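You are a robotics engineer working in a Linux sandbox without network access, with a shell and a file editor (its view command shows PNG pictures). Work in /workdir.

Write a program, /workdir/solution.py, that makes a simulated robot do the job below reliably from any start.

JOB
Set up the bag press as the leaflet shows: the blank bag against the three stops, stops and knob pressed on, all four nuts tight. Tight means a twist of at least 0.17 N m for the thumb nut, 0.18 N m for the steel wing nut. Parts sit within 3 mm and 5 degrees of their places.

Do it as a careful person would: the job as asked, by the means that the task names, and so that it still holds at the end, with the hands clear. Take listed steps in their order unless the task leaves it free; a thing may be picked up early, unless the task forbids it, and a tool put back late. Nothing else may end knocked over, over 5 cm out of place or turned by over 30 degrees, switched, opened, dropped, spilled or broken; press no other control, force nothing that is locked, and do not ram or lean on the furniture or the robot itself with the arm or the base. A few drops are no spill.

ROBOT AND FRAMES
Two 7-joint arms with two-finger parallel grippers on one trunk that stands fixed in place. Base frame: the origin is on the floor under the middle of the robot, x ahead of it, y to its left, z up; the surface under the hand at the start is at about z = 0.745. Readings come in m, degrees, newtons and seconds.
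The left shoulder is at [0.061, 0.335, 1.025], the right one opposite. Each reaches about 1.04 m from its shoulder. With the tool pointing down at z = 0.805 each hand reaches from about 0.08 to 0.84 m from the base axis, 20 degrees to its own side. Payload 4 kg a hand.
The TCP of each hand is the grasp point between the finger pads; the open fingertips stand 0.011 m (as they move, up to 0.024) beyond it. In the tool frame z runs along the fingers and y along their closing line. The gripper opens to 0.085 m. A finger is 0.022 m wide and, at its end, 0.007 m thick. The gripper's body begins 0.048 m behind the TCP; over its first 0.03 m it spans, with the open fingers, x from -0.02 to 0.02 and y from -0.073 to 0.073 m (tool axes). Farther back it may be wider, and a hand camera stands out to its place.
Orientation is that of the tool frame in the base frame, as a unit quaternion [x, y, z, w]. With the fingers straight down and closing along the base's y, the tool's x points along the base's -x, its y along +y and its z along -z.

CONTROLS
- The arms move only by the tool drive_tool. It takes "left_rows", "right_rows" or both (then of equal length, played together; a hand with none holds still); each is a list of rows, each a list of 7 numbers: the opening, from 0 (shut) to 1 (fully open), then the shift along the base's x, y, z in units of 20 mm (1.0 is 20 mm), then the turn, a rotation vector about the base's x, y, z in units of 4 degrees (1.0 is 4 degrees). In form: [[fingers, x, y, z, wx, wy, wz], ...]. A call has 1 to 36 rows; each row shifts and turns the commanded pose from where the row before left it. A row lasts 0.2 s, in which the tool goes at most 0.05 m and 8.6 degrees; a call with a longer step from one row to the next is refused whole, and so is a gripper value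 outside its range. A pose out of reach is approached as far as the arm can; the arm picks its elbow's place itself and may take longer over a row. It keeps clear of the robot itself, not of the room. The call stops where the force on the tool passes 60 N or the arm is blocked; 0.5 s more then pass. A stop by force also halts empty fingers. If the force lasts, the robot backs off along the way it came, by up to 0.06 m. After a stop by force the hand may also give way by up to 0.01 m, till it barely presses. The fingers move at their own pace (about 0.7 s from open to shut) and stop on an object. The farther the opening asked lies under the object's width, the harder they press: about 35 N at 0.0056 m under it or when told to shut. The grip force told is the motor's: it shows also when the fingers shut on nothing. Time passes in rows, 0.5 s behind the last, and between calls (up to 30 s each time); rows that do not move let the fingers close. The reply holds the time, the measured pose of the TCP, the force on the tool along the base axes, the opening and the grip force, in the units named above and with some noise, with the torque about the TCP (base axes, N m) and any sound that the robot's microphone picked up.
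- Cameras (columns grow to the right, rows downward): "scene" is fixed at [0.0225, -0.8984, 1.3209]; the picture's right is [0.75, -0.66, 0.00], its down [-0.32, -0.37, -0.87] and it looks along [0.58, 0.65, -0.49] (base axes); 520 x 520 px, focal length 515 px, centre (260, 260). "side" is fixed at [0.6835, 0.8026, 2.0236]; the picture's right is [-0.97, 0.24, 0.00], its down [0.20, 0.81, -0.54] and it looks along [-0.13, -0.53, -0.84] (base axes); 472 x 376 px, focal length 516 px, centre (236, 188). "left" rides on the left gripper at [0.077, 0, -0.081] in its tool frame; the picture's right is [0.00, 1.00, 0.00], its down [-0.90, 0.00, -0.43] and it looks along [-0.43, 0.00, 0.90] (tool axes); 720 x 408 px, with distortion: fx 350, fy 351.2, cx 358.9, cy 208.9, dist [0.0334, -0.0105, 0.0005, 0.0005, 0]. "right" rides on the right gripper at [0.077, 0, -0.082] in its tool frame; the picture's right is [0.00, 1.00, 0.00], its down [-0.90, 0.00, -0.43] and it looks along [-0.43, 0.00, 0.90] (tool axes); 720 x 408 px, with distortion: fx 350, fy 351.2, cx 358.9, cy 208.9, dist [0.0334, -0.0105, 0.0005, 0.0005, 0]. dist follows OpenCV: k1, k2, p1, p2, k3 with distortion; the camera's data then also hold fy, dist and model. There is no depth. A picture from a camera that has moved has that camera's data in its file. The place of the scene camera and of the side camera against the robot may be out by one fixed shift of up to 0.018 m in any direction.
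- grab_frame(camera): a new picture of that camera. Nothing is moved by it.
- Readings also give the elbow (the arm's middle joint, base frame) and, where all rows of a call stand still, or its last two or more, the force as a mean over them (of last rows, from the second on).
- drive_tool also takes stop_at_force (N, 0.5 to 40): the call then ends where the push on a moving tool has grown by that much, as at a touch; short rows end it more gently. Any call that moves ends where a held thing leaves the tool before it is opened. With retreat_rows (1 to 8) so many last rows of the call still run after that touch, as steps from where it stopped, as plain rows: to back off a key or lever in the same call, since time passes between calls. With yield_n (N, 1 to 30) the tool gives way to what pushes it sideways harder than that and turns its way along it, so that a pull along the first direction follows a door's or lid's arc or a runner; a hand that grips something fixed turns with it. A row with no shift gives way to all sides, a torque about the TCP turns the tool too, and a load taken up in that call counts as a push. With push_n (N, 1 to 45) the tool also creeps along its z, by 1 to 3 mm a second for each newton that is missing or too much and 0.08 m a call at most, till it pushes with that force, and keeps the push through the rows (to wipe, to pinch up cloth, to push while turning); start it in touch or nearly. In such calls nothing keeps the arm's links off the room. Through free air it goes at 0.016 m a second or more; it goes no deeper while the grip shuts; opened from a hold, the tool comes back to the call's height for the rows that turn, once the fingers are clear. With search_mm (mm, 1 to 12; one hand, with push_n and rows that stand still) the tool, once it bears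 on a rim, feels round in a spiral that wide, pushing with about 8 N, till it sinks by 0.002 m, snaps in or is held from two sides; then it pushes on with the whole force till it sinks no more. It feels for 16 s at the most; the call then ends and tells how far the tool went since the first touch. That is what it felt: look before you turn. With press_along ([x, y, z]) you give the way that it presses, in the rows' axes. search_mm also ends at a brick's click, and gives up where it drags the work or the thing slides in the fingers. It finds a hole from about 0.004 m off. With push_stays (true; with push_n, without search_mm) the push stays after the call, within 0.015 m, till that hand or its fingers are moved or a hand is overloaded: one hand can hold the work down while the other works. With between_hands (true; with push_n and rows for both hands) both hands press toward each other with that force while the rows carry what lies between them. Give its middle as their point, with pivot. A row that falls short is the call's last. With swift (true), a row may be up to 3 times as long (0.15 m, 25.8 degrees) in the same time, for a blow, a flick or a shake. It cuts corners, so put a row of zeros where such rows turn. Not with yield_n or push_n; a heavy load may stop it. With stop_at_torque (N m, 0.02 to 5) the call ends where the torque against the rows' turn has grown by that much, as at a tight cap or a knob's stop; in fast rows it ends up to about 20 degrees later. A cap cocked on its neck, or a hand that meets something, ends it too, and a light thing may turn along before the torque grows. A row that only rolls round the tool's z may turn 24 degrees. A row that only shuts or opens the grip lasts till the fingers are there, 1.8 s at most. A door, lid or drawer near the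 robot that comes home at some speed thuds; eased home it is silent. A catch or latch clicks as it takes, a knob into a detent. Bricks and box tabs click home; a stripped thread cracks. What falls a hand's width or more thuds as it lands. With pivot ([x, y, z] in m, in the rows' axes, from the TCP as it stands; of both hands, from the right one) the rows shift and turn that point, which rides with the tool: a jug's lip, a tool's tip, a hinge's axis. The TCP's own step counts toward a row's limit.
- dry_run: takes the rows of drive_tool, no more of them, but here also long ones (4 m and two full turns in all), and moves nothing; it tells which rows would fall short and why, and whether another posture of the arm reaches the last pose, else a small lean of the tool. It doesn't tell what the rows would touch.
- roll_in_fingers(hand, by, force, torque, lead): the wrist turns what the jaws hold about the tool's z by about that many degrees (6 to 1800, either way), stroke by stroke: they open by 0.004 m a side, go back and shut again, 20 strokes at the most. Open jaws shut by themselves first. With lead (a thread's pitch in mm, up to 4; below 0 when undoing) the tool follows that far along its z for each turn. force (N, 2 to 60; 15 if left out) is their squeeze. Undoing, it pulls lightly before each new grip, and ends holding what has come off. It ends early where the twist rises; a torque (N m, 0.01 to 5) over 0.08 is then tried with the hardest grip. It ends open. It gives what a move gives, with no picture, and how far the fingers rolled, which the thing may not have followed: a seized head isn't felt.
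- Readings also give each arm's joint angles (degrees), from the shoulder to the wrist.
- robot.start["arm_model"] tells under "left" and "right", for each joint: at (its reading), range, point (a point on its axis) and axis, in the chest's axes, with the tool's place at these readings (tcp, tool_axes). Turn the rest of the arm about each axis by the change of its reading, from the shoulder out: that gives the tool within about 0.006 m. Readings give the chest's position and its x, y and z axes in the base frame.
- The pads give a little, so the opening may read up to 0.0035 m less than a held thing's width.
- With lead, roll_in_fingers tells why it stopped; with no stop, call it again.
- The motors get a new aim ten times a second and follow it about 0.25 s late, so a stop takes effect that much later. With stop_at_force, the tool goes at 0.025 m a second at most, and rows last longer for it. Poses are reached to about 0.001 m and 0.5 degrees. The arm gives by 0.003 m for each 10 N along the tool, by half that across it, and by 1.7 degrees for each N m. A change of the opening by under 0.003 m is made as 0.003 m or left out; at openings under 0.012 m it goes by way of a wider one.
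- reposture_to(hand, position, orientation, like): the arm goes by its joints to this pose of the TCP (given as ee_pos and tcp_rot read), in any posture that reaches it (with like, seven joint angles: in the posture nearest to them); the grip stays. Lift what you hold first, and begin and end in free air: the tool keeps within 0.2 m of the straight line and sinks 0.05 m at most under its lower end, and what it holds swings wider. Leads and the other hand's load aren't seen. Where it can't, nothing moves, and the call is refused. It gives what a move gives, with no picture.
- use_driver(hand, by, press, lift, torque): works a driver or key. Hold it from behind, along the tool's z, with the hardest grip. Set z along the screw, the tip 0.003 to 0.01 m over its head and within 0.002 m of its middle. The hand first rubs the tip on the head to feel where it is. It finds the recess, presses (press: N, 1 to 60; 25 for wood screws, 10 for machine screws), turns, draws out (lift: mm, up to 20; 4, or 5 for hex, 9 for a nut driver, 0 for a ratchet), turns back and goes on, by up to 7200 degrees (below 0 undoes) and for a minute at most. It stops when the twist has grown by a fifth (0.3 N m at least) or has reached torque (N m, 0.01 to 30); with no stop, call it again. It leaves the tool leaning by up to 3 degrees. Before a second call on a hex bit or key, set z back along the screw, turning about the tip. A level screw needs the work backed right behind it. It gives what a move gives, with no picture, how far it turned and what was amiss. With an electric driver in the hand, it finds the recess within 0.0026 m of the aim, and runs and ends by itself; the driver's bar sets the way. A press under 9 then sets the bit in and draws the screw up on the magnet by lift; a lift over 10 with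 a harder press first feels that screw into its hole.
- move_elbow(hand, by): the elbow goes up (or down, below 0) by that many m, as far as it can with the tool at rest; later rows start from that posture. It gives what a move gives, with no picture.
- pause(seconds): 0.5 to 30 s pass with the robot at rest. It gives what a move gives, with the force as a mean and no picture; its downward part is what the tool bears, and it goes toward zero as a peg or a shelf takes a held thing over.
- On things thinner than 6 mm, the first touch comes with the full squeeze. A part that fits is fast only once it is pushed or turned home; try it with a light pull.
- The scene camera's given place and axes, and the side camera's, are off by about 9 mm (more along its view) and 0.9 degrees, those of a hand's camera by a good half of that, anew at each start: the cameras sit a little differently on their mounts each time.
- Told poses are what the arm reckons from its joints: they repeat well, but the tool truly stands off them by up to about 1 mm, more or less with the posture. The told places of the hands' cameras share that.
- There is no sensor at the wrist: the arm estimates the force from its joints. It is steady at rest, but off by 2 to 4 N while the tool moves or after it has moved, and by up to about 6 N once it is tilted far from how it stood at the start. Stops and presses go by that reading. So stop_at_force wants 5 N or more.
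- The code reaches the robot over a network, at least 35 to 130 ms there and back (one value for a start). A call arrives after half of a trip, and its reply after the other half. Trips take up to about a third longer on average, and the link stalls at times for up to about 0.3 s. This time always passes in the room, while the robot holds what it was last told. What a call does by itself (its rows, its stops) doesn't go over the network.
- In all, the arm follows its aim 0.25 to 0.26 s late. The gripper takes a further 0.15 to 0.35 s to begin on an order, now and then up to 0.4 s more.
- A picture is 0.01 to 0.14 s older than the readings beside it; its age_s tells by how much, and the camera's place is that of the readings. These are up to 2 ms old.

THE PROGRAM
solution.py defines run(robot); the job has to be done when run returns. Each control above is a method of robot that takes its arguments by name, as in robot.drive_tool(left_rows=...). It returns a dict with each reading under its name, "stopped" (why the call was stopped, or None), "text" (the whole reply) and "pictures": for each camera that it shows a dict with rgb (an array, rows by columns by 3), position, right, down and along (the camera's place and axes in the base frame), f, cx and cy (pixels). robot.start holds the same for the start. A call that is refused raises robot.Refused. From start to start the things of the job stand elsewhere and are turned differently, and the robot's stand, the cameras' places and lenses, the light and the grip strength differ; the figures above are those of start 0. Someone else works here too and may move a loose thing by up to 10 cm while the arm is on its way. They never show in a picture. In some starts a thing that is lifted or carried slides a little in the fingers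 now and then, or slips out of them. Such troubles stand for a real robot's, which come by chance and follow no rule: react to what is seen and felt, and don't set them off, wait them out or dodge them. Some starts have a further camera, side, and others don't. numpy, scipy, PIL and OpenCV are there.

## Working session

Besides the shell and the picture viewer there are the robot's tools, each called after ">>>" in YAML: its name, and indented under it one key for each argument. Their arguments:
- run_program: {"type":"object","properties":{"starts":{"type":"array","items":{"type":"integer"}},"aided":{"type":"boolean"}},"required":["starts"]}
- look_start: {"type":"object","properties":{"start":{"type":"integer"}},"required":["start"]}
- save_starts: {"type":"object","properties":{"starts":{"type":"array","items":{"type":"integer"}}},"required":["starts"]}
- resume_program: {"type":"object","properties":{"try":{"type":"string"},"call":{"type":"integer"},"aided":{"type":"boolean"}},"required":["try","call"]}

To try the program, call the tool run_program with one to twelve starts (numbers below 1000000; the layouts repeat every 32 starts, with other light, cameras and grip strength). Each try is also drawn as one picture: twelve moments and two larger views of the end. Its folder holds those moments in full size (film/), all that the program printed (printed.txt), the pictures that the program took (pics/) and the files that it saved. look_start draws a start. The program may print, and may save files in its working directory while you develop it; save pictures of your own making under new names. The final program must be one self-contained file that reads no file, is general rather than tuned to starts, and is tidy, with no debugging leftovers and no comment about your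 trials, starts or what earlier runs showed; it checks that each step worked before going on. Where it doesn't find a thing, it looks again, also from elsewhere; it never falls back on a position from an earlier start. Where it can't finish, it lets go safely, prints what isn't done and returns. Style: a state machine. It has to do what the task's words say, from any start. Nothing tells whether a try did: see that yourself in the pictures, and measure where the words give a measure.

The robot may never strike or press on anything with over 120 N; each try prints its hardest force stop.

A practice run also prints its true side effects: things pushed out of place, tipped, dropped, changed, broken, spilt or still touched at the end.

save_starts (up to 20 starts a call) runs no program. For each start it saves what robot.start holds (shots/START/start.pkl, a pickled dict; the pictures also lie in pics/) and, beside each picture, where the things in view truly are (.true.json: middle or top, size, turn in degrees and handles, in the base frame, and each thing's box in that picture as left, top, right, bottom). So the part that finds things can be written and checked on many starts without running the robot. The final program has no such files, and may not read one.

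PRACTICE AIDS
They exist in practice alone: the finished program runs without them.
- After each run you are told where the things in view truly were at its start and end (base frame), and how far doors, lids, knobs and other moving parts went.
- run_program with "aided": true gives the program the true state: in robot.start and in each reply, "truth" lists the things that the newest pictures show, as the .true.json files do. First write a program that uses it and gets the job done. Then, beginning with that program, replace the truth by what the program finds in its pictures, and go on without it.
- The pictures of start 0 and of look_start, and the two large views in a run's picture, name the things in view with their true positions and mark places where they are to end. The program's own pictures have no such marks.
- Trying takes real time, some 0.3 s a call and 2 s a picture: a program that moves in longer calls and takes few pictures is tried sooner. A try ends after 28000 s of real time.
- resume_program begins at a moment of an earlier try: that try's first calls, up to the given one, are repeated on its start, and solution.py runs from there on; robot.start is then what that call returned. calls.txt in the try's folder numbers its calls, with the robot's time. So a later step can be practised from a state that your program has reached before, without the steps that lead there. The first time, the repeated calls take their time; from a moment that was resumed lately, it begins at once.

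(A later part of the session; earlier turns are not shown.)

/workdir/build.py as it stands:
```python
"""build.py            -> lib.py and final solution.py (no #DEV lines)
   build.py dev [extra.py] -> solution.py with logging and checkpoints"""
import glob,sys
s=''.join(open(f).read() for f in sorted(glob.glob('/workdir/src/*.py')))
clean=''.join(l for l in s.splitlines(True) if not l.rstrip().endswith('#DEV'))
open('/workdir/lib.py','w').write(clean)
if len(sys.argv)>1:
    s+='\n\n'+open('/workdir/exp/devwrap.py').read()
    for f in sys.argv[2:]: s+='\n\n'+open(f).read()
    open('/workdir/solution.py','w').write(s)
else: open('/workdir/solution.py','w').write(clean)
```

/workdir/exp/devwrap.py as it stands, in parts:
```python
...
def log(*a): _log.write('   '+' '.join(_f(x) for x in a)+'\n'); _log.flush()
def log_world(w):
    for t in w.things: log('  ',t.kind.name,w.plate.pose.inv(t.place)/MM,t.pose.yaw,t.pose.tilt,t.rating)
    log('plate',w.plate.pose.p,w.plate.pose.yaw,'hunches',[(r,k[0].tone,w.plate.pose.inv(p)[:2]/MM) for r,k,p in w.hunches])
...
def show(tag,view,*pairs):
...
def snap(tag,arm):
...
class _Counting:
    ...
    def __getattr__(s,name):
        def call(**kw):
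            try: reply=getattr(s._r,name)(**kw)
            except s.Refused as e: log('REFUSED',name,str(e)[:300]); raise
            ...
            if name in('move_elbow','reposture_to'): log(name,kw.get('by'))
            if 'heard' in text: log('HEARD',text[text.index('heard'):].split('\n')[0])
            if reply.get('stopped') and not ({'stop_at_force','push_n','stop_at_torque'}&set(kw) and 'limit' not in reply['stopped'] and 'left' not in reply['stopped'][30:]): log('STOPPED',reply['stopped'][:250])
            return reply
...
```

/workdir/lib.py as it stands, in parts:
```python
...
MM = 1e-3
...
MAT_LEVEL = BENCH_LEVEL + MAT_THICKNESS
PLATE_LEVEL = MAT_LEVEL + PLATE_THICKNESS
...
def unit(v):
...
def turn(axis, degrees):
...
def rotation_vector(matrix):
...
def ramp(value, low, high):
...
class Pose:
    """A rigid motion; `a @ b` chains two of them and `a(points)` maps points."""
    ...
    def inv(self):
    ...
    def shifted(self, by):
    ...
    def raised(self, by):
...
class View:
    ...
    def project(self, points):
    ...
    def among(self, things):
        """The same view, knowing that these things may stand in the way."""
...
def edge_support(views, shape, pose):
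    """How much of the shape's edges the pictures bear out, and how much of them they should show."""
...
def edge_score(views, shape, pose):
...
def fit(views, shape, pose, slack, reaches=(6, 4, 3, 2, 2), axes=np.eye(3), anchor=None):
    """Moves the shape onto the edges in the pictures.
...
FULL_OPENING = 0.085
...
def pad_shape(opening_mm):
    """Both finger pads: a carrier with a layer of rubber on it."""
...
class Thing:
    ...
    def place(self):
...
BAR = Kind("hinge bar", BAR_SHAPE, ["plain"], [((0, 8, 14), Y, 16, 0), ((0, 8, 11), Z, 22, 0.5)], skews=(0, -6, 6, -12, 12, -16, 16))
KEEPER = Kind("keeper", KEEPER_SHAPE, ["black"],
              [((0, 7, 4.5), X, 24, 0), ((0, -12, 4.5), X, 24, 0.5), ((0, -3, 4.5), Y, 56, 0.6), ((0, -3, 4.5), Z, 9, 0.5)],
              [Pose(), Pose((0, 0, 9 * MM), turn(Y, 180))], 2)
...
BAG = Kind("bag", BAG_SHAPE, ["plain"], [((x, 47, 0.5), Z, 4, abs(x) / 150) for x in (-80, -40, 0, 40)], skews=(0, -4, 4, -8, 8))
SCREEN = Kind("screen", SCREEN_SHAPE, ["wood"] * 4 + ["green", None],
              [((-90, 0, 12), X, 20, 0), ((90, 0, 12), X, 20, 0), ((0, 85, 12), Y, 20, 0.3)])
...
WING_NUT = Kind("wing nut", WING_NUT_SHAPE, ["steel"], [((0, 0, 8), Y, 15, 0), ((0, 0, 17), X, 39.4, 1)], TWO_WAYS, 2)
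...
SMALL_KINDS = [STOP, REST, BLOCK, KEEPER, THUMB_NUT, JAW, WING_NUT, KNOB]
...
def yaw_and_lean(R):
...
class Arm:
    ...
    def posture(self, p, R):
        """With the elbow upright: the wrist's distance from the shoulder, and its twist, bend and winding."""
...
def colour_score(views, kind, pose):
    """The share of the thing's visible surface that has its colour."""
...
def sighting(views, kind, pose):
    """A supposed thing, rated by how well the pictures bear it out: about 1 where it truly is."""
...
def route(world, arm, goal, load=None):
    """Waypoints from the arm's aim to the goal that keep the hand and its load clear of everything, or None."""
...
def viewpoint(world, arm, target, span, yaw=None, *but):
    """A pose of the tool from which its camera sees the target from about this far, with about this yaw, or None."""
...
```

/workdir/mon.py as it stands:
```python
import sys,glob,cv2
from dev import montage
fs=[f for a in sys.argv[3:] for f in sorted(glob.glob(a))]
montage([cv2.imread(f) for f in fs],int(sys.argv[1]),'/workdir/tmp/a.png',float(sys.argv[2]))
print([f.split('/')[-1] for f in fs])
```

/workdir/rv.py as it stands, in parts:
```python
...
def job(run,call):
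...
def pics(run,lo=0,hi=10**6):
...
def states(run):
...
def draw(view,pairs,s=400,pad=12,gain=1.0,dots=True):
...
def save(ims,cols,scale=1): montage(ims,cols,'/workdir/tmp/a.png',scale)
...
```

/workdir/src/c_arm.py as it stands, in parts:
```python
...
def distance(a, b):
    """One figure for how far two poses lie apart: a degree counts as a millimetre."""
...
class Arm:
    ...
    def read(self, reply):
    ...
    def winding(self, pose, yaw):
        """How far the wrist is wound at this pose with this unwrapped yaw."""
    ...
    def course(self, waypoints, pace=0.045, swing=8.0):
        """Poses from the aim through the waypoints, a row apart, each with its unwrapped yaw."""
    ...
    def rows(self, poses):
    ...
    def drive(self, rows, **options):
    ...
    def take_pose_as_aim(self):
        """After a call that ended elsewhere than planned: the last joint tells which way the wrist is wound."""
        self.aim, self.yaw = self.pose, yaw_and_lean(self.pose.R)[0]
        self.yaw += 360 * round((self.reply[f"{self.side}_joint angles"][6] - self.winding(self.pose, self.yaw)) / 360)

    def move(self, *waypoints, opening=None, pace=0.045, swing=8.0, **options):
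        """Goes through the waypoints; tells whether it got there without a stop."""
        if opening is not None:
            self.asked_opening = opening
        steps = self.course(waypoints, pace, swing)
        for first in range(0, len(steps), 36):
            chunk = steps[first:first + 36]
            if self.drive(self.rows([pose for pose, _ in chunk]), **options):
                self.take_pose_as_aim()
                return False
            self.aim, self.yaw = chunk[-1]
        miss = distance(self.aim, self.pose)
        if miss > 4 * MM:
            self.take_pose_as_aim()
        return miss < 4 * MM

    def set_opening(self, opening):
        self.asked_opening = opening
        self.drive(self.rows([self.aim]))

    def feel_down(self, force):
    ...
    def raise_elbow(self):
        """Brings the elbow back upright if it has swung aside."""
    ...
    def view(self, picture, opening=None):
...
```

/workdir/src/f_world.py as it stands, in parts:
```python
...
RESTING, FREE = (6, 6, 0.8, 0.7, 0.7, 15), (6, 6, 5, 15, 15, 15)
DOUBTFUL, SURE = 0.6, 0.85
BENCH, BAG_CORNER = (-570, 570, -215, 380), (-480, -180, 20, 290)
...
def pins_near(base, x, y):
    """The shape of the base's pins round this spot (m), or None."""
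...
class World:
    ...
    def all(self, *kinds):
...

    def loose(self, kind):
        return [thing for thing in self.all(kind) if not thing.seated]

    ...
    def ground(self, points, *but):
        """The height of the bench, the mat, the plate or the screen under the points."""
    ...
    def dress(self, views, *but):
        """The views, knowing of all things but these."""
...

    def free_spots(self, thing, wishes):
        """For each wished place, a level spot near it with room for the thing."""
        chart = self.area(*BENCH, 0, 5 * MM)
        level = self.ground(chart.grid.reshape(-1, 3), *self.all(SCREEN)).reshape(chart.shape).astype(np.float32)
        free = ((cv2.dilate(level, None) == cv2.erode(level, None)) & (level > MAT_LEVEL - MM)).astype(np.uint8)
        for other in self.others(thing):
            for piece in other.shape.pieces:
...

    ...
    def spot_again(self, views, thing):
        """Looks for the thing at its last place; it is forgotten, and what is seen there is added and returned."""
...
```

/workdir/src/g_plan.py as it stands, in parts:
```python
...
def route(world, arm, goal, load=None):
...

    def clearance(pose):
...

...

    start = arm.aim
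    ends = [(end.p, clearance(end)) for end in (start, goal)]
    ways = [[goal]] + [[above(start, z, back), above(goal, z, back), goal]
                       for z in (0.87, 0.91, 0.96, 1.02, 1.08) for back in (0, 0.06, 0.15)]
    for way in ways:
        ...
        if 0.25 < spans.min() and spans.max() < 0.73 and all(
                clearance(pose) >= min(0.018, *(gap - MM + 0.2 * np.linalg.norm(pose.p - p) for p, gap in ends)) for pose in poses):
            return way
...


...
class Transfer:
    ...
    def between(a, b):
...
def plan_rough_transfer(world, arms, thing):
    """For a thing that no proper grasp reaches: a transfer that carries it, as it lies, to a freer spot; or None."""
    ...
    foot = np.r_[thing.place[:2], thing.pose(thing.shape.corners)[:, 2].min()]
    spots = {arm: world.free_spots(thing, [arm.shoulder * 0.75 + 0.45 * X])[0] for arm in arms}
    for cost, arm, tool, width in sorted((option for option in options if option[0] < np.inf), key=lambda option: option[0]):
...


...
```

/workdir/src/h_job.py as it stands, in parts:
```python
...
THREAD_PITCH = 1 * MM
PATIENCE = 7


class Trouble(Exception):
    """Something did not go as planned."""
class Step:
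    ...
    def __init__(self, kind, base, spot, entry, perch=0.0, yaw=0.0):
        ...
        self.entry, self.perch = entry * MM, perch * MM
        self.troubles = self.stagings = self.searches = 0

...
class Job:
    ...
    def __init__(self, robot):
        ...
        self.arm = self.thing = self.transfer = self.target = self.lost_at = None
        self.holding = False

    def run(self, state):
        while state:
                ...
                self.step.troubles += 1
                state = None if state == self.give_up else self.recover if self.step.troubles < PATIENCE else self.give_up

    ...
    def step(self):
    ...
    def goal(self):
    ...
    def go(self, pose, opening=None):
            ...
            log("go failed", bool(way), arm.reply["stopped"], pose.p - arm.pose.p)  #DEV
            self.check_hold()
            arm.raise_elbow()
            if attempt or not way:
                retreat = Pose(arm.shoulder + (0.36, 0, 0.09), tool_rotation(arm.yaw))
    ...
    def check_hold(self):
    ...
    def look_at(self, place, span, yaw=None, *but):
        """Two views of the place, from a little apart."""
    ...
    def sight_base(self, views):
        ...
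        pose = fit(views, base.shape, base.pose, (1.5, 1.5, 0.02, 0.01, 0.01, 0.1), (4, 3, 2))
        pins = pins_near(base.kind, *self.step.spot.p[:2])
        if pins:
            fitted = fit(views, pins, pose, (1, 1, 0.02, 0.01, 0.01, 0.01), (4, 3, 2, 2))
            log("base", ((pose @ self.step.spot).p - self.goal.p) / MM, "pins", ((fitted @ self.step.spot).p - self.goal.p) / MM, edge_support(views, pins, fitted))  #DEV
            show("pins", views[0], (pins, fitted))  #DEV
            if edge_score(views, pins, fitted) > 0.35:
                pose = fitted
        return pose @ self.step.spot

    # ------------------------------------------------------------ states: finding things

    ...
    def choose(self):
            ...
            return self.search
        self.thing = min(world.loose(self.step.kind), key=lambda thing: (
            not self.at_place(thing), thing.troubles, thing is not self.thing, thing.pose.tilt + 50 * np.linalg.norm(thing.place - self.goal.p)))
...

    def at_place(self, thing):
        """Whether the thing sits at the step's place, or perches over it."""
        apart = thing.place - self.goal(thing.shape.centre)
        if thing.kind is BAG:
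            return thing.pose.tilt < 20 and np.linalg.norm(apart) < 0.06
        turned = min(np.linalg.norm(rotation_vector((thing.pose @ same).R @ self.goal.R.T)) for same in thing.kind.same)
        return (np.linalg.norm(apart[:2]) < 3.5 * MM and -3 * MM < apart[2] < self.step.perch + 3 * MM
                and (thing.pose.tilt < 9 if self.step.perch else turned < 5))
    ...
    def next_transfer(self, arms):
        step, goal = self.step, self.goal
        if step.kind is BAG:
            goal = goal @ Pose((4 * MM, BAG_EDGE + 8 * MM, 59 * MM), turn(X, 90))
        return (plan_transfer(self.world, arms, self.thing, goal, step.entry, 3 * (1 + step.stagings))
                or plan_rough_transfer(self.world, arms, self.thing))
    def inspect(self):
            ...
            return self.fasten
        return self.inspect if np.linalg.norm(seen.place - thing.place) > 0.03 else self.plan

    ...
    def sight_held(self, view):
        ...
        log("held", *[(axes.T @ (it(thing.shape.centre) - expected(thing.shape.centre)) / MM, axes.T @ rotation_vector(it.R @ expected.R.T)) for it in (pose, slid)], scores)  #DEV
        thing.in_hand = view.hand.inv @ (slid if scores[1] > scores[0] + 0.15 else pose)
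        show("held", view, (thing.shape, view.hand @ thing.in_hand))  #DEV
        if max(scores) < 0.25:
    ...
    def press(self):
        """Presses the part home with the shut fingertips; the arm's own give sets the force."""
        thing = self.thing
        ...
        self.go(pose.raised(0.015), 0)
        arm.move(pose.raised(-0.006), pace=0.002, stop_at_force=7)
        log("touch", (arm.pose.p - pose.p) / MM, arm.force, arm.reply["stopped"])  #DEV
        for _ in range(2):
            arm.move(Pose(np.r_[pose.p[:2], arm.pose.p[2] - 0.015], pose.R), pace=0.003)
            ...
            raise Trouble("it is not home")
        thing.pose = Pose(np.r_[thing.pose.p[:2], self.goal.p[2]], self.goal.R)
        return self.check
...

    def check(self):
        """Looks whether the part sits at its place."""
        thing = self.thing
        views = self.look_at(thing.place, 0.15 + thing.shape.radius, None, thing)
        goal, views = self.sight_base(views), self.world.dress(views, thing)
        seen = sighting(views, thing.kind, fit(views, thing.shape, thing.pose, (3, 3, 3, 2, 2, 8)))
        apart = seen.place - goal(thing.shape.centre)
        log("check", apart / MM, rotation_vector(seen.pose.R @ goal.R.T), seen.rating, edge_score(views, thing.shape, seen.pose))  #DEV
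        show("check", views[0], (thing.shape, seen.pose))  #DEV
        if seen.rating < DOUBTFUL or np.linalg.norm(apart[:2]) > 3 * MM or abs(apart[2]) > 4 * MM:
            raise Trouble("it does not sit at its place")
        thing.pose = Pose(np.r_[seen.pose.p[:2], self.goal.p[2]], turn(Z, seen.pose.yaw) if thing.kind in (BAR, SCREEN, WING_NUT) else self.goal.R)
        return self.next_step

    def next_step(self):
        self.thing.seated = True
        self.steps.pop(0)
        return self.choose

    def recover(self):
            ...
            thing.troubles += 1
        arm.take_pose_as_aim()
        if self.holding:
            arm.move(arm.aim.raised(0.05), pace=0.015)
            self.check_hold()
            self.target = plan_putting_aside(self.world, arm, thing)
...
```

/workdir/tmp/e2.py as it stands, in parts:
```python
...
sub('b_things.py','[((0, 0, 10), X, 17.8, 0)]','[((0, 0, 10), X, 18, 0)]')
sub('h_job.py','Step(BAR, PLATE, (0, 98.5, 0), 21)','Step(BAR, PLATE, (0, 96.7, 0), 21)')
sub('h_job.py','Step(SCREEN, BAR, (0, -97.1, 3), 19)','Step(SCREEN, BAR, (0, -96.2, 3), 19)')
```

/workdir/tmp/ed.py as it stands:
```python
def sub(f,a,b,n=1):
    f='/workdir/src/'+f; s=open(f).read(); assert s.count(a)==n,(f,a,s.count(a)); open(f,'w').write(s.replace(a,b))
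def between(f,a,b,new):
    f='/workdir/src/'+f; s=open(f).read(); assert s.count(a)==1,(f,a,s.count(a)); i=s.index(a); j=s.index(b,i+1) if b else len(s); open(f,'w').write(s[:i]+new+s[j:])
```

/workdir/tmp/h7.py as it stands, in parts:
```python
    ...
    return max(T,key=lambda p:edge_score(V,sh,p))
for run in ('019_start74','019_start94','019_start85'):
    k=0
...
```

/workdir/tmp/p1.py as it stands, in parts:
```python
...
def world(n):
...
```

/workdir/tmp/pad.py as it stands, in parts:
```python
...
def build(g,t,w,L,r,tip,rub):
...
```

```bash
cd /workdir/tmp && cat > e3.py <<'EOF'
from ed import *
between('c_arm.py','    def move(self','    def set_opening','''    def move(self, *waypoints, opening=None, pace=0.045, swing=8.0, **options):
        """Goes through the waypoints; tells whether it got there.  The aim follows the robot's commanded pose."""
        if opening is not None:
            self.asked_opening = opening
        steps = self.course(waypoints, pace, swing)
        for first in range(0, len(steps), 36):
            chunk = steps[first:first + 36]
            stopped = self.drive(self.rows([pose for pose, _ in chunk]), **options)
            if stopped and "row's line" in stopped and "stop_at_force" in options:
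                along = unit(chunk[-1][0].p - self.aim.p)
                self.aim = self.aim.shifted(along * (along @ (self.pose.p - self.aim.p)))
                return False
            if stopped or "now the measured one" in self.reply["text"]:
                self.take_pose_as_aim()
                return False
            self.aim, self.yaw = chunk[-1]
        log_miss(self)  #DEV
        return distance(self.aim, self.pose) < 3.5 * MM

''')
sub('g_plan.py','''    ends = [(end.p, clearance(end)) for end in (start, goal)]
''','''    ends = [(end.p, clearance(end)) for end in (start, goal)]
    enough = min(0.018, 0.005 + 0.08 * distance(start, goal))
''')
sub('g_plan.py','clearance(pose) >= min(0.018, *(gap','clearance(pose) >= min(enough, *(gap')
sub('h_job.py','''            self.check_hold()
            arm.raise_elbow()
''','''            arm.take_pose_as_aim()
            self.check_hold()
            arm.raise_elbow()
''')
sub('h_job.py','''            self.holding = False
            raise Trouble("it slipped out of the fingers")
''','''            held = self.arm.pose @ self.thing.in_hand
            lowest = held(self.thing.shape.corners)[:, 2].min()
            self.thing.pose, self.holding = held.raised(self.world.ground(held.p[None], self.thing)[0] - lowest), False
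            raise Trouble("it slipped out of the fingers")
''')
between('h_job.py','''        pins = pins_near(base.kind, *self.step.spot.p[:2])
        if pins:''','''        return pose @ self.step.spot''','''        pins = pins_near(base.kind, *self.step.spot.p[:2])
        if pins:
            starts = [pose.shifted((x * MM, y * MM, 0)) for x, y in itertools.product((-3, -1.5, 0, 1.5, 3), repeat=2)]
            fitted = max((fit(views, pins, start, (1, 1, 0.02, 0.01, 0.01, 0.01), (2, 2)) for start in starts),
                         key=lambda it: edge_score(views, pins, it))
            log("base", ((pose @ self.step.spot).p - self.goal.p) / MM, "pins", ((fitted @ self.step.spot).p - self.goal.p) / MM, edge_support(views, pins, fitted))  #DEV
            show("pins", views[0], (pins, fitted))  #DEV
            if edge_score(views, pins, fitted) > 0.35:
                pose = fitted
''')
sub('h_job.py','''        thing.in_hand = view.hand.inv @ (slid if scores[1] > scores[0] + 0.15 else pose)
''','''        clearly = scores[1] > scores[0] + 0.1 + 0.2 * ramp(distance(slid, pose), 4 * MM, 1.5 * MM)
        thing.in_hand = view.hand.inv @ (slid if clearly else pose)
''')
between('h_job.py','''        arm.move(pose.raised(-0.006), pace=0.002, stop_at_force=7)
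        log("touch", (arm.pose.p - pose.p) / MM, arm.force, arm.reply["stopped"])  #DEV
        for _ in range(2):''','''        thing.pose = Pose(np.r_[thing.pose.p[:2], self.goal.p[2]], self.goal.R)''','''        arm.move(pose.raised(-0.045), pace=0.003, stop_at_force=40)
        snapped, left = "snap" in arm.reply["text"], arm.pose.p[2] - pose.p[2]
        log("pressed", (arm.pose.p - pose.p) / MM, arm.force, snapped)  #DEV
        arm.move(pose.raised(0.03))
        if abs(left) > (3 if snapped else 1.2) * MM:
            raise Trouble("it is not home")
''')
sub('h_job.py','''"""Presses the part home with the shut fingertips; the arm's own give sets the force."""''','''"""Presses the part home with the shut fingertips, listening for its snap."""''')
sub('h_job.py','self.troubles = self.stagings = self.searches = 0','self.troubles = self.rounds = self.stagings = self.searches = 0')
sub('h_job.py','PATIENCE = 7\n','MOST_TROUBLES, MOST_ROUNDS = 8, 14\n')
sub('h_job.py','self.step.troubles < PATIENCE','self.step.troubles < MOST_TROUBLES')
between('h_job.py','''        self.thing = min(world.loose(self.step.kind), key''','''    def at_place''','''        self.step.rounds += 1
        self.thing = min(world.loose(self.step.kind), key=lambda thing: (
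            not self.at_place(thing), not self.in_the_way(thing), thing.troubles, thing is not self.thing,
            thing.pose.tilt + 50 * np.linalg.norm(thing.place - self.goal.p)))
        if not self.in_the_way(self.thing):
            self.thing = next(filter(self.in_the_way, world.loose(*SMALL_KINDS)), self.thing)
        return self.inspect if self.step.rounds <= MOST_ROUNDS else self.give_up

    def in_the_way(self, thing):
        """Whether the thing lies at, under or next to the step's place."""
        points = self.goal.inv(thing.pose(thing.shape.points))[:, :2]
        corners = self.step.kind.shape.corners[:, :2]
        return ((points > corners.min(0) - 8 * MM) & (points < corners.max(0) + 8 * MM)).all(1).any()

''')
sub('h_job.py','''        apart = thing.place - self.goal(thing.shape.centre)
        if thing.kind is BAG:''','''        if thing.kind is not self.step.kind:
            return False
        apart = thing.place - self.goal(thing.shape.centre)
        if thing.kind is BAG:''')
sub('h_job.py','''        step, goal = self.step, self.goal
        if step.kind is BAG:''','''        step, goal = self.step, self.goal
        if self.thing.kind is not step.kind:
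            return plan_rough_transfer(self.world, arms, self.thing)
        if step.kind is BAG:''')
sub('h_job.py','return self.inspect if np.linalg.norm(seen.place - thing.place) > 0.03 else self.plan','return self.choose if np.linalg.norm(seen.place - thing.place) > 0.03 else self.plan')
sub('f_world.py','''    def loose(self, kind):
        return [thing for thing in self.all(kind) if not thing.seated]''','''    def loose(self, *kinds):
        return [thing for thing in self.all(*kinds) if not thing.seated]''')
sub('f_world.py','''    def free_spots(self, thing, wishes):
        """For each wished place, a level spot near it with room for the thing."""''','''    def free_spots(self, thing, wishes, highest=PLATE_LEVEL):
        """For each wished place, a level spot near it with room for the thing."""''')
sub('f_world.py','& (level > MAT_LEVEL - MM)).astype','& (level > MAT_LEVEL - MM) & (level < highest + MM)).astype')
sub('g_plan.py','world.free_spots(thing, [arm.shoulder * 0.75 + 0.45 * X])[0] for arm in arms}','world.free_spots(thing, [arm.shoulder * 0.75 + 0.45 * X], MAT_LEVEL)[0] for arm in arms}')
between('h_job.py','    def check(self):','    def next_step','''    def check(self):
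        """Looks whether the part sits at its place; if that is not plain, it finds out how else the part lies."""
        thing = self.thing
        views = self.look_at(thing.place, 0.15 + thing.shape.radius, None, thing)
        clear = self.world.dress(views, thing)
        seen = sighting(clear, thing.kind, fit(clear, thing.shape, thing.pose, (3, 3, 1, 1, 1, 8)))
        log("check", (seen.place - self.goal(thing.shape.centre)) / MM, rotation_vector(seen.pose.R @ self.goal.R.T), seen.rating, edge_score(clear, thing.shape, seen.pose))  #DEV
        show("check", clear[0], (thing.shape, seen.pose))  #DEV
        if seen.rating < PLAIN or not self.at_place(seen):
            self.lost_at = thing.place
            seen = self.thing = self.world.spot_again(views, thing)
            log("again", seen and (seen.kind.name, (seen.place - self.goal(thing.shape.centre)) / MM, seen.pose.tilt, seen.rating))  #DEV
            if not seen or not self.at_place(seen):
                raise Trouble("it does not sit at its place")
        upright = turn(Z, seen.pose.yaw) if thing.kind in (BAR, SCREEN, WING_NUT) else self.goal.R
        self.thing.pose, self.lost_at = Pose(np.r_[seen.pose.p[:2], self.goal.p[2]], upright), None
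        return self.next_step

''')
sub('f_world.py','DOUBTFUL, SURE = 0.6, 0.85','DOUBTFUL, SURE, PLAIN = 0.6, 0.85, 1.0')
sub('h_job.py','return (np.linalg.norm(apart[:2]) < 3.5 * MM and','return (np.linalg.norm(apart[:2]) < 4.5 * MM and')
EOF
python3 e3.py; cd ..; python3 - <<'EOF'
s=open('exp/devwrap.py').read()
s=s.replace("def log_world(w):","""def log_miss(arm):
    if distance(arm.aim,arm.pose)>3.5*MM:
        t=arm.reply['text']; log('MISS',(arm.pose.p-arm.aim.p)/MM,rotation_vector(arm.pose.R@arm.aim.R.T),arm.force,t[t.index('chest axes'):].partition('\\n')[2][:300])
def log_world(w):""")
s=s.replace("if 'heard' in text:","if not reply.get('stopped') and 'measured one' in text: log('SHORT',text[text.index('chest axes'):].partition('\\n')[2][:300])\n            if 'heard' in text:")
open('exp/devwrap.py','w').write(s)
EOF
echo '{"resume":["/workdir/runs/019_start74/ck_0249.pkl"],"real":900,"troubles":1,"until":8}' > tmp/conf.json; python3 build.py dev
```

```text
(no output)
```

>>> resume_program:
  try: "019_start74"
  call: 249

```text
start 74: the program ran to its end; ended at 562 s after 43 calls; force stops 0; side effects: none; picture: runs/021_start74/film.png
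truly, at the start (base frame, m): screen rest middle [0.433, -0.257, 0.765], turned 160.0 degrees; screen rest middle [0.562, -0.27, 0.765], turned -14.0 degrees; hinge block middle [0.778, -0.308, 0.764], turned 24.0 degrees; hinge block middle [0.625, -0.3, 0.764], turned -135.0 degrees; hinge bar middle [0.54, 0.224, 0.776], turned -176.0 degrees; hinge keeper middle [0.677, -0.155, 0.758], turned 95.0 degrees; hinge keeper middle [0.374, -0.341, 0.758], turned 95.0 degrees; flat paper bag middle [0.704, 0.34, 0.815], turned -90.0 degrees; small printing screen middle [0.461, 0.377, 0.768], turned -10.0 degrees; clamp jaw middle [0.529, -0.332, 0.759], turned -90.0 degrees; clamp jaw middle [0.529, -0.394, 0.759], turned -90.0 degrees; small squeegee middle [0.665, -0.443, 0.787], turned 58.0 degrees; register stop middle [0.379, -0.175, 0.763], turned 24.0 degrees; register stop middle [0.386, -0.283, 0.763], turned -31.0 degrees; register stop middle [0.427, -0.327, 0.763], turned 32.0 degrees; thumb nut middle [0.457, -0.201, 0.762], turned -111.0 degrees
truly, at the end (base frame, m): screen rest middle [0.451, 0.103, 0.783], turned -90.0 degrees; screen rest middle [0.451, -0.062, 0.783], turned -90.0 degrees; hinge block middle [0.665, -0.097, 0.782], turned -90.0 degrees; hinge block middle [0.666, 0.139, 0.782], turned -90.0 degrees; hinge bar middle [0.64, 0.021, 0.794], turned -90.0 degrees; hinge keeper middle [0.582, 0.092, 0.776], turned -78.0 degrees; hinge keeper middle [0.374, -0.341, 0.758], turned 95.0 degrees; flat paper bag middle [0.704, 0.34, 0.815], turned -90.0 degrees; small printing screen middle [0.461, 0.377, 0.768], turned -10.0 degrees; clamp jaw middle [0.529, -0.332, 0.759], turned -90.0 degrees; clamp jaw middle [0.529, -0.394,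 0.759], turned -90.0 degrees; small squeegee middle [0.665, -0.443, 0.787], turned 58.0 degrees; register stop middle [0.478, -0.101, 0.781], turned 127.0 degrees; register stop middle [0.548, 0.156, 0.781], turned 68.0 degrees; register stop middle [0.478, 0.143, 0.781], turned 70.0 degrees; thumb nut middle [0.457, -0.201, 0.762], turned -111.0 degrees
left 12 t 562 real 74 calls 292
```

```bash
cd /workdir && cat runs/021_start74/log.txt | cut -c1-300; ./py mon.py 4 1 'runs/021_start74/v*.jpg'
```

```text
   resumed /workdir/runs/019_start74/ck_0249.pkl
check hinge bar #249 t0 v1 left
   MISS [7.9 -9.4 -105.0] [0.089 -0.978 84.7] [-1.1 0.7 0.8] 
   go failed True None [-0.008 0.009 0.105]
   move_elbow 0.149
   MISS [7.9 -9.4 -105.0] [0.089 -0.978 84.7] [-1.2 0.5 1] 
   go failed True None [-0.008 0.009 0.105]
   move_elbow 0.145
   MISS [224.2 -311.0 -241.8] [0.661 -0.604 0.458] [-0.1 0.8 0.7] 
   reposture_to None
   check [-1.366 0.095 -0.731] [0.082 0.115 -0.201] 1.197 0.855
choose keeper #261 t499 v2 left
inspect keeper #261 t499 v2 left
   MISS [7.8 -4.9 2.7] [0.81 -0.324 -1.297] [1 0.3 0.1] 
   go failed True None [-0.008 0.005 -0.003]
   inspect keeper (keeper [-0.092 0.709 1.127] [0.674 -0.154 0.754] 94.6 0 1.343)
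plan keeper #267 t511 v3 right
   transfer right STAGE 3.5 w 56.0 pick [0.677 -0.152 0.778] 94.6 [-5.0 -0.399 0] put [0.525 0.02 0.796] -60.0 [4.3 2.5 -0]
grasp keeper #267 t511 v3 right
   pregrasp [0.336 -1.372 -0.001] [0 -0 0.037] (160.3 187.8) 0.84
   gripped 0.056 0.056 [1.555 -0.012 0.843]
carry keeper #273 t528 v4 right
   held ([0.906 0.011 0.001] [0 0.017 -0]) ([-0.763 -0.011 2.1] [-0.004 -1.015 0.003]) (0.678 0.851)
set_down keeper #275 t534 v5 right
   set down [0.03 -1.556 -1.07] None
choose keeper #279 t539 v5 right
inspect keeper #279 t539 v5 right
   move_elbow 0.021
   inspect keeper (keeper [-0.503 0.075 1.071] [0.526 0.021 0.772] -60.2 0 1.19)
plan keeper #285 t550 v6 left
   transfer left final 1.433 w 24.0 pick [0.532 0.025 0.8] 29.8 [-0 -0 0] put [0.674 0.14 0.821] -0.074 [-0 -0 0]
grasp keeper #285 t550 v6 left
   pregrasp [0.04 -0.206 -0] [0 -0.001 0.366] (143.1 166.5) 0.844
   gripped 0.024 0.024 [-0.578 -1.223 0.469]
carry keeper #291 t560 v7 left
   STOPPED stopped in row 4 (left hand): the held thing left the tool
   go failed True stopped in row 4 (left hand): the held thing left the tool [-0.001 0.001 -0]
   TROUBLE it slipped out of the fingers
['v001_check.jpg', 'v002_inspect.jpg', 'v003_pregrasp.jpg', 'v004_held.jpg', 'v005_inspect.jpg', 'v006_pregrasp.jpg']
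```

View /workdir/tmp/a.png

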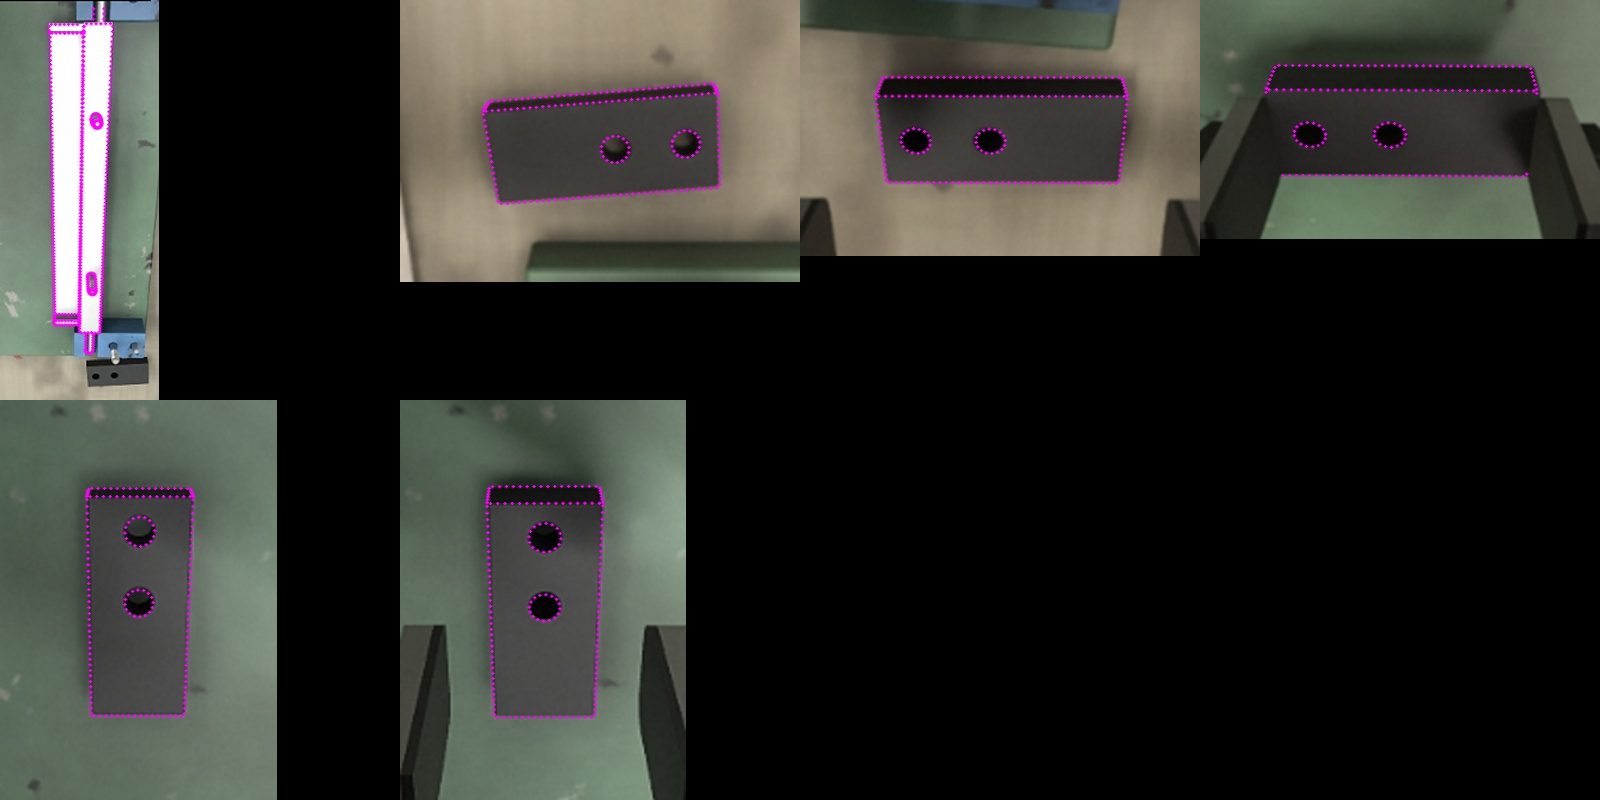

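```bash
cd /workdir && cat > exp/k1.py <<'EOF'
def HOOK(job):
    arm=job.arm; thing=job.thing
    def L(tag): log(tag,arm.pose.p,yaw_and_lean(arm.pose.R),arm.reply[arm.side+'_joint angles'],arm.elbow,arm.reply['t'],arm.reply['stopped'],[l for l in arm.reply['text'].split('\n') if not l.startswith(('left_','right_','chest','t:'))])
    arm.read(job.robot.pause(seconds=.5)); L('start'); log(arm.aim.p,arm.yaw)
    pose=viewpoint(job.world, arm, thing.place, 0.15+thing.shape.radius, None, thing)
    log('goal',pose.p,yaw_and_lean(pose.R),arm.posture(pose.p,pose.R))
    arm.asked_opening=FULL_OPENING
    way=route(job.world,arm,pose); log([w.p for w in way])
    steps=arm.course(way)
    log(job.robot.dry_run(**{arm.side+'_rows':arm.rows([p for p,_ in steps])})['text'])
    for p,y in steps:
        arm.drive(arm.rows([p])); arm.aim,arm.yaw=p,y; log('to',p.p,y,arm.posture(p.p,p.R)); L(' ')
    return 'end'
EOF
python3 build.py dev exp/k1.py; sed -n 240,262p runs/021_start74/calls.txt
```

```text
240 458.2 s drive_tool
241 459.6 s drive_tool
242 461.0 s drive_tool
243 464.1 s drive_tool
244 464.2 s grab_frame
245 465.6 s drive_tool
246 466.8 s drive_tool
247 472.1 s drive_tool
248 473.2 s drive_tool
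249 474.6 s drive_tool
250 478.8 s drive_tool
251 479.6 s drive_tool
252 480.6 s move_elbow
253 481.7 s drive_tool
254 482.6 s move_elbow
255 483.6 s drive_tool
256 484.4 s drive_tool
257 494.0 s reposture_to
258 497.2 s drive_tool
259 497.3 s grab_frame
260 498.6 s drive_tool
261 498.7 s grab_frame
262 505.8 s drive_tool
```

>>> resume_program:
  try: "019_start74"
  call: 249

```text
start 74: the program crashed; ended at 476 s after 2 calls; force stops 0; side effects: none; picture: runs/022_start74/film.png
truly, at the start (base frame, m): screen rest middle [0.433, -0.257, 0.765], turned 160.0 degrees; screen rest middle [0.562, -0.27, 0.765], turned -14.0 degrees; hinge block middle [0.778, -0.308, 0.764], turned 24.0 degrees; hinge block middle [0.625, -0.3, 0.764], turned -135.0 degrees; hinge bar middle [0.54, 0.224, 0.776], turned -176.0 degrees; hinge keeper middle [0.677, -0.155, 0.758], turned 95.0 degrees; hinge keeper middle [0.374, -0.341, 0.758], turned 95.0 degrees; flat paper bag middle [0.704, 0.34, 0.815], turned -90.0 degrees; small printing screen middle [0.461, 0.377, 0.768], turned -10.0 degrees; clamp jaw middle [0.529, -0.332, 0.759], turned -90.0 degrees; clamp jaw middle [0.529, -0.394, 0.759], turned -90.0 degrees; small squeegee middle [0.665, -0.443, 0.787], turned 58.0 degrees; register stop middle [0.379, -0.175, 0.763], turned 24.0 degrees; register stop middle [0.386, -0.283, 0.763], turned -31.0 degrees; register stop middle [0.427, -0.327, 0.763], turned 32.0 degrees; thumb nut middle [0.457, -0.201, 0.762], turned -111.0 degrees
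truly, at the end (base frame, m): screen rest middle [0.451, 0.103, 0.783], turned -90.0 degrees; screen rest middle [0.451, -0.062, 0.783], turned -90.0 degrees; hinge block middle [0.665, -0.097, 0.782], turned -90.0 degrees; hinge bar middle [0.64, 0.021, 0.794], turned -90.0 degrees; hinge keeper middle [0.677, -0.155, 0.758], turned 95.0 degrees; hinge keeper middle [0.374, -0.341, 0.758], turned 95.0 degrees; flat paper bag middle [0.704, 0.34, 0.815], turned -90.0 degrees; small printing screen middle [0.461, 0.377, 0.768], turned -10.0 degrees; clamp jaw middle [0.529, -0.332, 0.759], turned -90.0 degrees; clamp jaw middle [0.529, -0.394, 0.759], turned -90.0 degrees; small squeegee middle [0.665, -0.443, 0.787], turned 58.0 degrees; register stop middle [0.478, -0.101, 0.781], turned 127.0 degrees; register stop middle [0.548, 0.156, 0.781], turned 68.0 degrees; register stop middle [0.478, 0.143, 0.781], turned 70.0 degrees; thumb nut middle [0.457, -0.201, 0.762], turned -111.0 degrees; thumb nut middle [0.488, -0.249, 0.762], turned -98.0 degrees
left 13 t 476 real 1 calls 250
Traceback (most recent call last):
  File "solution.py", line 2431, in run
    if HOOK: first=HOOK(job) or first
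                   ~~~~^^^^^
  File "solution.py", line 2446, in HOOK
    log(job.robot.dry_run(**{arm.side+'_rows':arm.rows([p for p,_ in steps])})['text'])
        ~~~~~~~~~~~~~~~~~^^^^^^^^^^^^^^^^^^^^^^^^^^^^^^^^^^^^^^^^^^^^^^^^^^^^^
  File "solution.py", line 2369, in call
    try: reply=getattr(s._r,name)(**kw)
               ~~~~~~~~~~~~~~~~~~^^^^^^
Refused: the rows must be a list of 1 to 36 entries
```

```bash
cd /workdir && cat runs/022_start74/log.txt | cut -c1-420
```

```text
   resumed /workdir/runs/019_start74/ck_0249.pkl
   start [0.65 0.021 0.84] (89.8 [-0.324 0 0]) (37.0 61.0 28.1 47.2 -25.3 76.2 -105.9) [0.359 0.113 1.226] 475.7 None ()
   [0.65 0.02 0.84] -270.2
   goal [0.639 0.034 0.977] (90.0 [0 -0 0]) ([0.703] -0 92.3 117.5)
   ([0.639 0.034 0.977])
   REFUSED dry_run the rows must be a list of 1 to 36 entries
   Traceback (most recent call last): /   File "solution.py", line 2431, in run /     if HOOK: first=HOOK(job) or first /                    ~~~~^^^^^ /   File "solution.py", line 2446, in HOOK /     log(job.robot.dry_run(**{arm.side+'_rows':arm.rows([p for p,_ in steps])})['text']) /         ~~~~~~~~~~~~~~~~~^^^^^^^^^^^^^^^^^^^^^^^^^^^^^^^^^^^^^^^^^^^^^^^^^^^^^ /   File "solution.py", line 2369, in call /     try: r
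```

```bash
cd /workdir/tmp && cat > e4.py <<'EOF'
from ed import *
sub('c_arm.py','''        self.yaw += 360 * round((self.reply[f"{self.side}_joint angles"][6] - self.winding(self.pose, self.yaw)) / 360)''','''        wound = -self.outward[1] * self.reply[f"{self.side}_joint angles"][6]
        self.yaw += 360 * round((wound - self.winding(self.pose, self.yaw)) / 360)''')
EOF
python3 e4.py; cd ..; cat > conf.sh <<'EOF'
#!/bin/bash
# conf.sh RUN CALL 'extra json' [hook]
printf '{"resume":["/workdir/runs/%s/ck_%04d.pkl"],%s}' $1 $2 "$3" > /workdir/tmp/conf.json; cd /workdir; ls runs/$1/ck_$(printf %04d $2).pkl; python3 build.py dev $4
EOF
chmod +x conf.sh; ./conf.sh 021_start74 291 '"real":900,"troubles":3,"until":8'
```

```text
runs/021_start74/ck_0291.pkl
```

>>> resume_program:
  try: "021_start74"
  call: 291

```text
start 74: the program ran to its end; ended at 713 s after 53 calls; force stops 0; side effects: press keeper1 is still touched; picture: runs/023_start74/film.png
truly, at the start (base frame, m): screen rest middle [0.433, -0.257, 0.765], turned 160.0 degrees; screen rest middle [0.562, -0.27, 0.765], turned -14.0 degrees; hinge block middle [0.778, -0.308, 0.764], turned 24.0 degrees; hinge block middle [0.625, -0.3, 0.764], turned -135.0 degrees; hinge bar middle [0.54, 0.224, 0.776], turned -176.0 degrees; hinge keeper middle [0.677, -0.155, 0.758], turned 95.0 degrees; hinge keeper middle [0.374, -0.341, 0.758], turned 95.0 degrees; flat paper bag middle [0.704, 0.34, 0.815], turned -90.0 degrees; small printing screen middle [0.461, 0.377, 0.768], turned -10.0 degrees; clamp jaw middle [0.529, -0.332, 0.759], turned -90.0 degrees; clamp jaw middle [0.529, -0.394, 0.759], turned -90.0 degrees; small squeegee middle [0.665, -0.443, 0.787], turned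 58.0 degrees; register stop middle [0.379, -0.175, 0.763], turned 24.0 degrees; register stop middle [0.386, -0.283, 0.763], turned -31.0 degrees; register stop middle [0.427, -0.327, 0.763], turned 32.0 degrees; thumb nut middle [0.457, -0.201, 0.762], turned -111.0 degrees
truly, at the end (base frame, m): screen rest middle [0.451, 0.103, 0.783], turned -90.0 degrees; screen rest middle [0.451, -0.062, 0.783], turned -90.0 degrees; hinge block middle [0.665, -0.098, 0.782], turned -90.0 degrees; hinge block middle [0.666, 0.139, 0.782], turned -90.0 degrees; hinge bar middle [0.64, 0.021, 0.794], turned -90.0 degrees; hinge keeper middle [0.666, 0.138, 0.798], turned -89.0 degrees; hinge keeper middle [0.666, 0.139, 0.807], turned -90.0 degrees; flat paper bag middle [0.704, 0.34, 0.815], turned -90.0 degrees; small printing screen middle [0.461, 0.377, 0.768], turned -10.0 degrees; clamp jaw middle [0.529, -0.332, 0.759], turned -90.0 degrees; clamp jaw middle [0.529, -0.394, 0.759], turned -90.0 degrees; small squeegee middle [0.665, -0.443, 0.787], turned 58.0 degrees; register stop middle [0.478, -0.101, 0.781], turned 126.0 degrees; register stop middle [0.548, 0.156, 0.781], turned 68.0 degrees; register stop middle [0.478, 0.143, 0.781], turned 70.0 degrees; thumb nut middle [0.457, -0.201, 0.762], turned -111.0 degrees
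keeper: it does not sit at its place
keeper: it does not go down
left 12 t 713 real 234 calls 344
```

```bash
cd /workdir && cat runs/023_start74/log.txt | cut -c1-260
```

```text
   resumed /workdir/runs/021_start74/ck_0291.pkl
carry keeper #291 t0 v1 left
   held ([-0.402 -0.005 0.001] [-0 0.005 -0]) ([-1.469 -0.007 1.622] [-0 -0.196 -0.009]) (0.666 0.81)
   base [0.246 0.208 -0] pins [1.601 0.739 -0.001] (84.1 128.5)
seat keeper #293 t562 v3 left
   seat [-0.548 -1.479 0.297] [-0.344 -0.119 0.168] stopped in row 2 (left hand): sank
fasten keeper #298 t573 v3 left
check keeper #298 t573 v3 left
   check [0.616 0.722 -0.844] [179.5 0.628 -1.069] 0.789 0.749
   again None
   TROUBLE it does not sit at its place
recover keeper #302 t576 v4 left
choose keeper #302 t576 v4 left
inspect keeper #302 t576 v4 left
   move_elbow 0.029
   inspect keeper (keeper [0.299 0.837 -1.095] [0.372 -0.34 0.754] 94.9 0 1.292)
plan keeper #307 t589 v5 left
   transfer left final 3.0 w 56.0 pick [0.374 -0.337 0.778] -85.1 [-10.0 -0.858 0] put [0.664 0.136 0.817] 89.9 [10.0 -0.013 0]
grasp keeper #307 t589 v5 left
   pregrasp [0.376 -0.344 -0.001] [-0 -0 -0.13] (170.3 187.8) 0.892
   gripped 0.056 0.056 [-0.902 -0.848 0.846]
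carry keeper #313 t599 v6 left
   held ([1.06 0.002 0.001] [0 0.008 -0]) ([-0.348 -0.053 2.1] [0.008 0.24 -0.011]) (0.628 0.722)
   base [-0.971 -0.693 -0] pins [1.087 0.627 -0] (76.6 123.3)
seat keeper #315 t605 v8 left
   seat [-0.243 -1.727 9.3] [0.558 -0.485 0.069] stopped in row 2 (left hand): sank
   seat [-0.543 -1.927 9.3] [0.8 -0.756 0.371] stopped in row 2 (left hand): sank
   seat [0.757 -1.127 9.0] [0.477 -0.461 0.722] None
   TROUBLE it does not go down
recover keeper #320 t640 v8 left
   MISS [4.6 -1 -5.9] [-0.084 -0.366 -0.441] [-2.2 1.3 -0.5] 
set_down keeper #321 t641 v8 left
   MISS [5.6 -0.509 -5.9] [-0.067 0.288 -0.431] [-0.3 1.2 -1.5] 
   go failed True None [-0.006 0.001 0.006]
   set down [-0.333 -0.609 0.791] None
choose keeper #326 t653 v8 left
inspect keeper #326 t653 v8 left
   move_elbow 0.04
   inspect keeper (keeper [0.409 0.43 -0.769] [0.527 0.026 0.772] 90.0 0 1.339)
plan keeper #331 t660 v9 left
   transfer left final 1.692 w 24.0 pick [0.52 0.026 0.8] -180.0 [0 0 -0] put [0.674 0.14 0.821] -0.074 [-0 -0 0]
grasp keeper #331 t660 v9 left
   pregrasp [-0.307 -0.109 -0.001] [-0 0.001 -0.052] (138.2 166.5) 0.815
   gripped 0.024 0.024 [-0.874 -0.128 -0.334]
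carry keeper #337 t669 v10 left
   held ([-0.188 -0.009 0.001] [-0 0.02 0.001]) ([-1.445 -0.019 1.605] [-0.002 -0.351 0.002]) (0.704 0.829)
   base [0.062 -0.197 -0] pins [1.505 0.663 -0.001] (88.4 130.0)
seat keeper #339 t675 v12 left
   seat [0.159 -1.301 8.6] [0.114 -0.135 0.032] stopped in row 2 (left hand): sank
   seat [-1.541 -1.401 8.2] [-0.002 -1.625 -0.999] stopped in row 2 (left hand): sank
   seat [0.059 -1.601 7.8] [0.114 -0.708 -0.197] None
   TROUBLE it does not go down
```

```bash
cd /workdir && cat > tmp/h8.py <<'EOF'
from rv import *
ims=[]
for run in ('019_start74','019_start94','021_start74','023_start74'):
    k=0
    for st,kind,n in states(run):
        if st=='carry' and n<400 and pics(run,n):
            j=job(run,n); v=view(j,run,*pics(run,n)[0]); t=j.thing; a=j.arm
            ax=v.hand.R; e=v.hand@t.in_hand
            q=max((fit([v],t.shape,e.shifted(ax[:,2]*d*MM),(5,0.05,5,0.05,.1,0.05),(5,3,2,2,2),ax) for d in (0,1.5)),key=lambda p:edge_score([v],t.shape,p))
            v0=copy.copy(v); v0.blockers=[]; v0=v0.among([Thing(t.kind,q)])
            best_=None
            for do in (-1,-.5,0,.5,1):
                sh=pad_shape(round(a.opening/MM+do,1)); p=fit([v0],sh,v.hand,(3,3,3,.01,.01,.01),(5,3,2,2,2),ax); s=edge_score([v0],sh,p)
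                if best_ is None or s>best_[0]: best_=(s,do,ax.T@(p.p-v.hand.p)/MM)
            print(run[-2:],a.side,kind,round(a.opening/MM,1),'part',ax.T@(q.p-e.p)/MM,'pads',round(best_[0],2),best_[1],best_[2])
run='023_start74'; j=job(run,298)
for p in pics(run,298,302):
    v=view(j,run,*p,0.085); v=j.world.dress([v],j.thing)[0]; ims.append(draw(v,[(j.thing.shape,j.thing.pose)],500,pad=60,dots=False))
    print(colour_score([v],KEEPER,j.thing.pose), v.rgb[tuple(v.project(j.thing.pose((0,-.015,0))).astype(int)[::-1])], v.grey)
save(ims,2)
EOF
./py tmp/h8.py
```

```text
74 right stop 17.7 part [ 1.75  0.   -0.5 ] pads 0.72 -1 [-0.05 -0.    0.6 ]
74 right stop 18.1 part [ 1.79  0.   -0.41] pads 0.68 -1 [-0.98 -0.06  1.53]
74 right stop 18.1 part [ 2.63  0.01 -0.49] pads 0.69 -1 [-1.04 -0.06  1.56]
74 right stop 18.1 part [ 2.13  0.   -0.46] pads 0.77 -1 [-0.45 -0.03  1.03]
74 right rest 31.9 part [ 0.17 -0.02  0.73] pads 0.75 -1 [ 0.03 -0.02  0.38]
74 right rest 31.9 part [ 0.32 -0.02  0.34] pads 0.72 -1 [0.02 0.   0.39]
74 right hinge block 23.9 part [ 0.71 -0.03  1.19] pads 0.69 -0.5 [-0.1  -0.02  0.62]
74 right hinge block 23.9 part [-0.74 -0.02  1.92] pads 0.71 -0.5 [-0.14 -0.02  0.7 ]
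74 left hinge bar 16.0 part [0.05 0.03 0.1 ] pads 0.75 -0.5 [ 0.16 -0.02  0.44]
94 left stop 18.0 part [ 0.17 -0.    0.05] pads 0.6 -1 [-2.8  -0.01  3.54]
94 left stop 17.6 part [-0.39 -0.    0.15] pads 0.72 -1 [-0.3  -0.04  0.92]
94 left stop 17.6 part [-0.8  -0.01  0.39] pads 0.69 -1 [-1.09 -0.04  1.64]
94 right rest 32.0 part [-1.46 -0.03  0.64] pads 0.72 -1 [-0.18 -0.03  0.61]
94 right rest 16.0 part [-0.98  0.    2.43] pads 0.73 -1 [ 0.53 -0.02 -0.07]
94 right hinge block 56.0 part [-1.61 -0.01  1.19] pads 0.74 -0.5 [-0.17 -0.01  0.53]
94 right hinge block 56.0 part [-1.8   0.02  0.73] pads 0.71 -1 [ 0.33 -0.03 -0.18]
94 right hinge bar 16.0 part [ 2.3  -0.04 -8.99] pads 0.71 -0.5 [ 0.37 -0.04  0.15]
74 right keeper 56.0 part [-0.49  0.    1.74] pads 0.75 -1 [ 0.06 -0.01  0.22]
74 left keeper 23.9 part [-1.33 -0.01  1.46] pads 0.69 -1 [0.2  0.   0.29]
74 left keeper 56.0 part [-0.47 -0.01  2.26] pads 0.77 -1 [-0.15 -0.    0.48]
74 left keeper 23.9 part [-1.18 -0.03  1.26] pads 0.68 -1 [0.16 0.   0.32]
0.4014948062937368 [77 77 77] [1.07 1.03 0.9 ]
0.30002328601073136 [65 65 65] [1.07 1.03 0.9 ]
```

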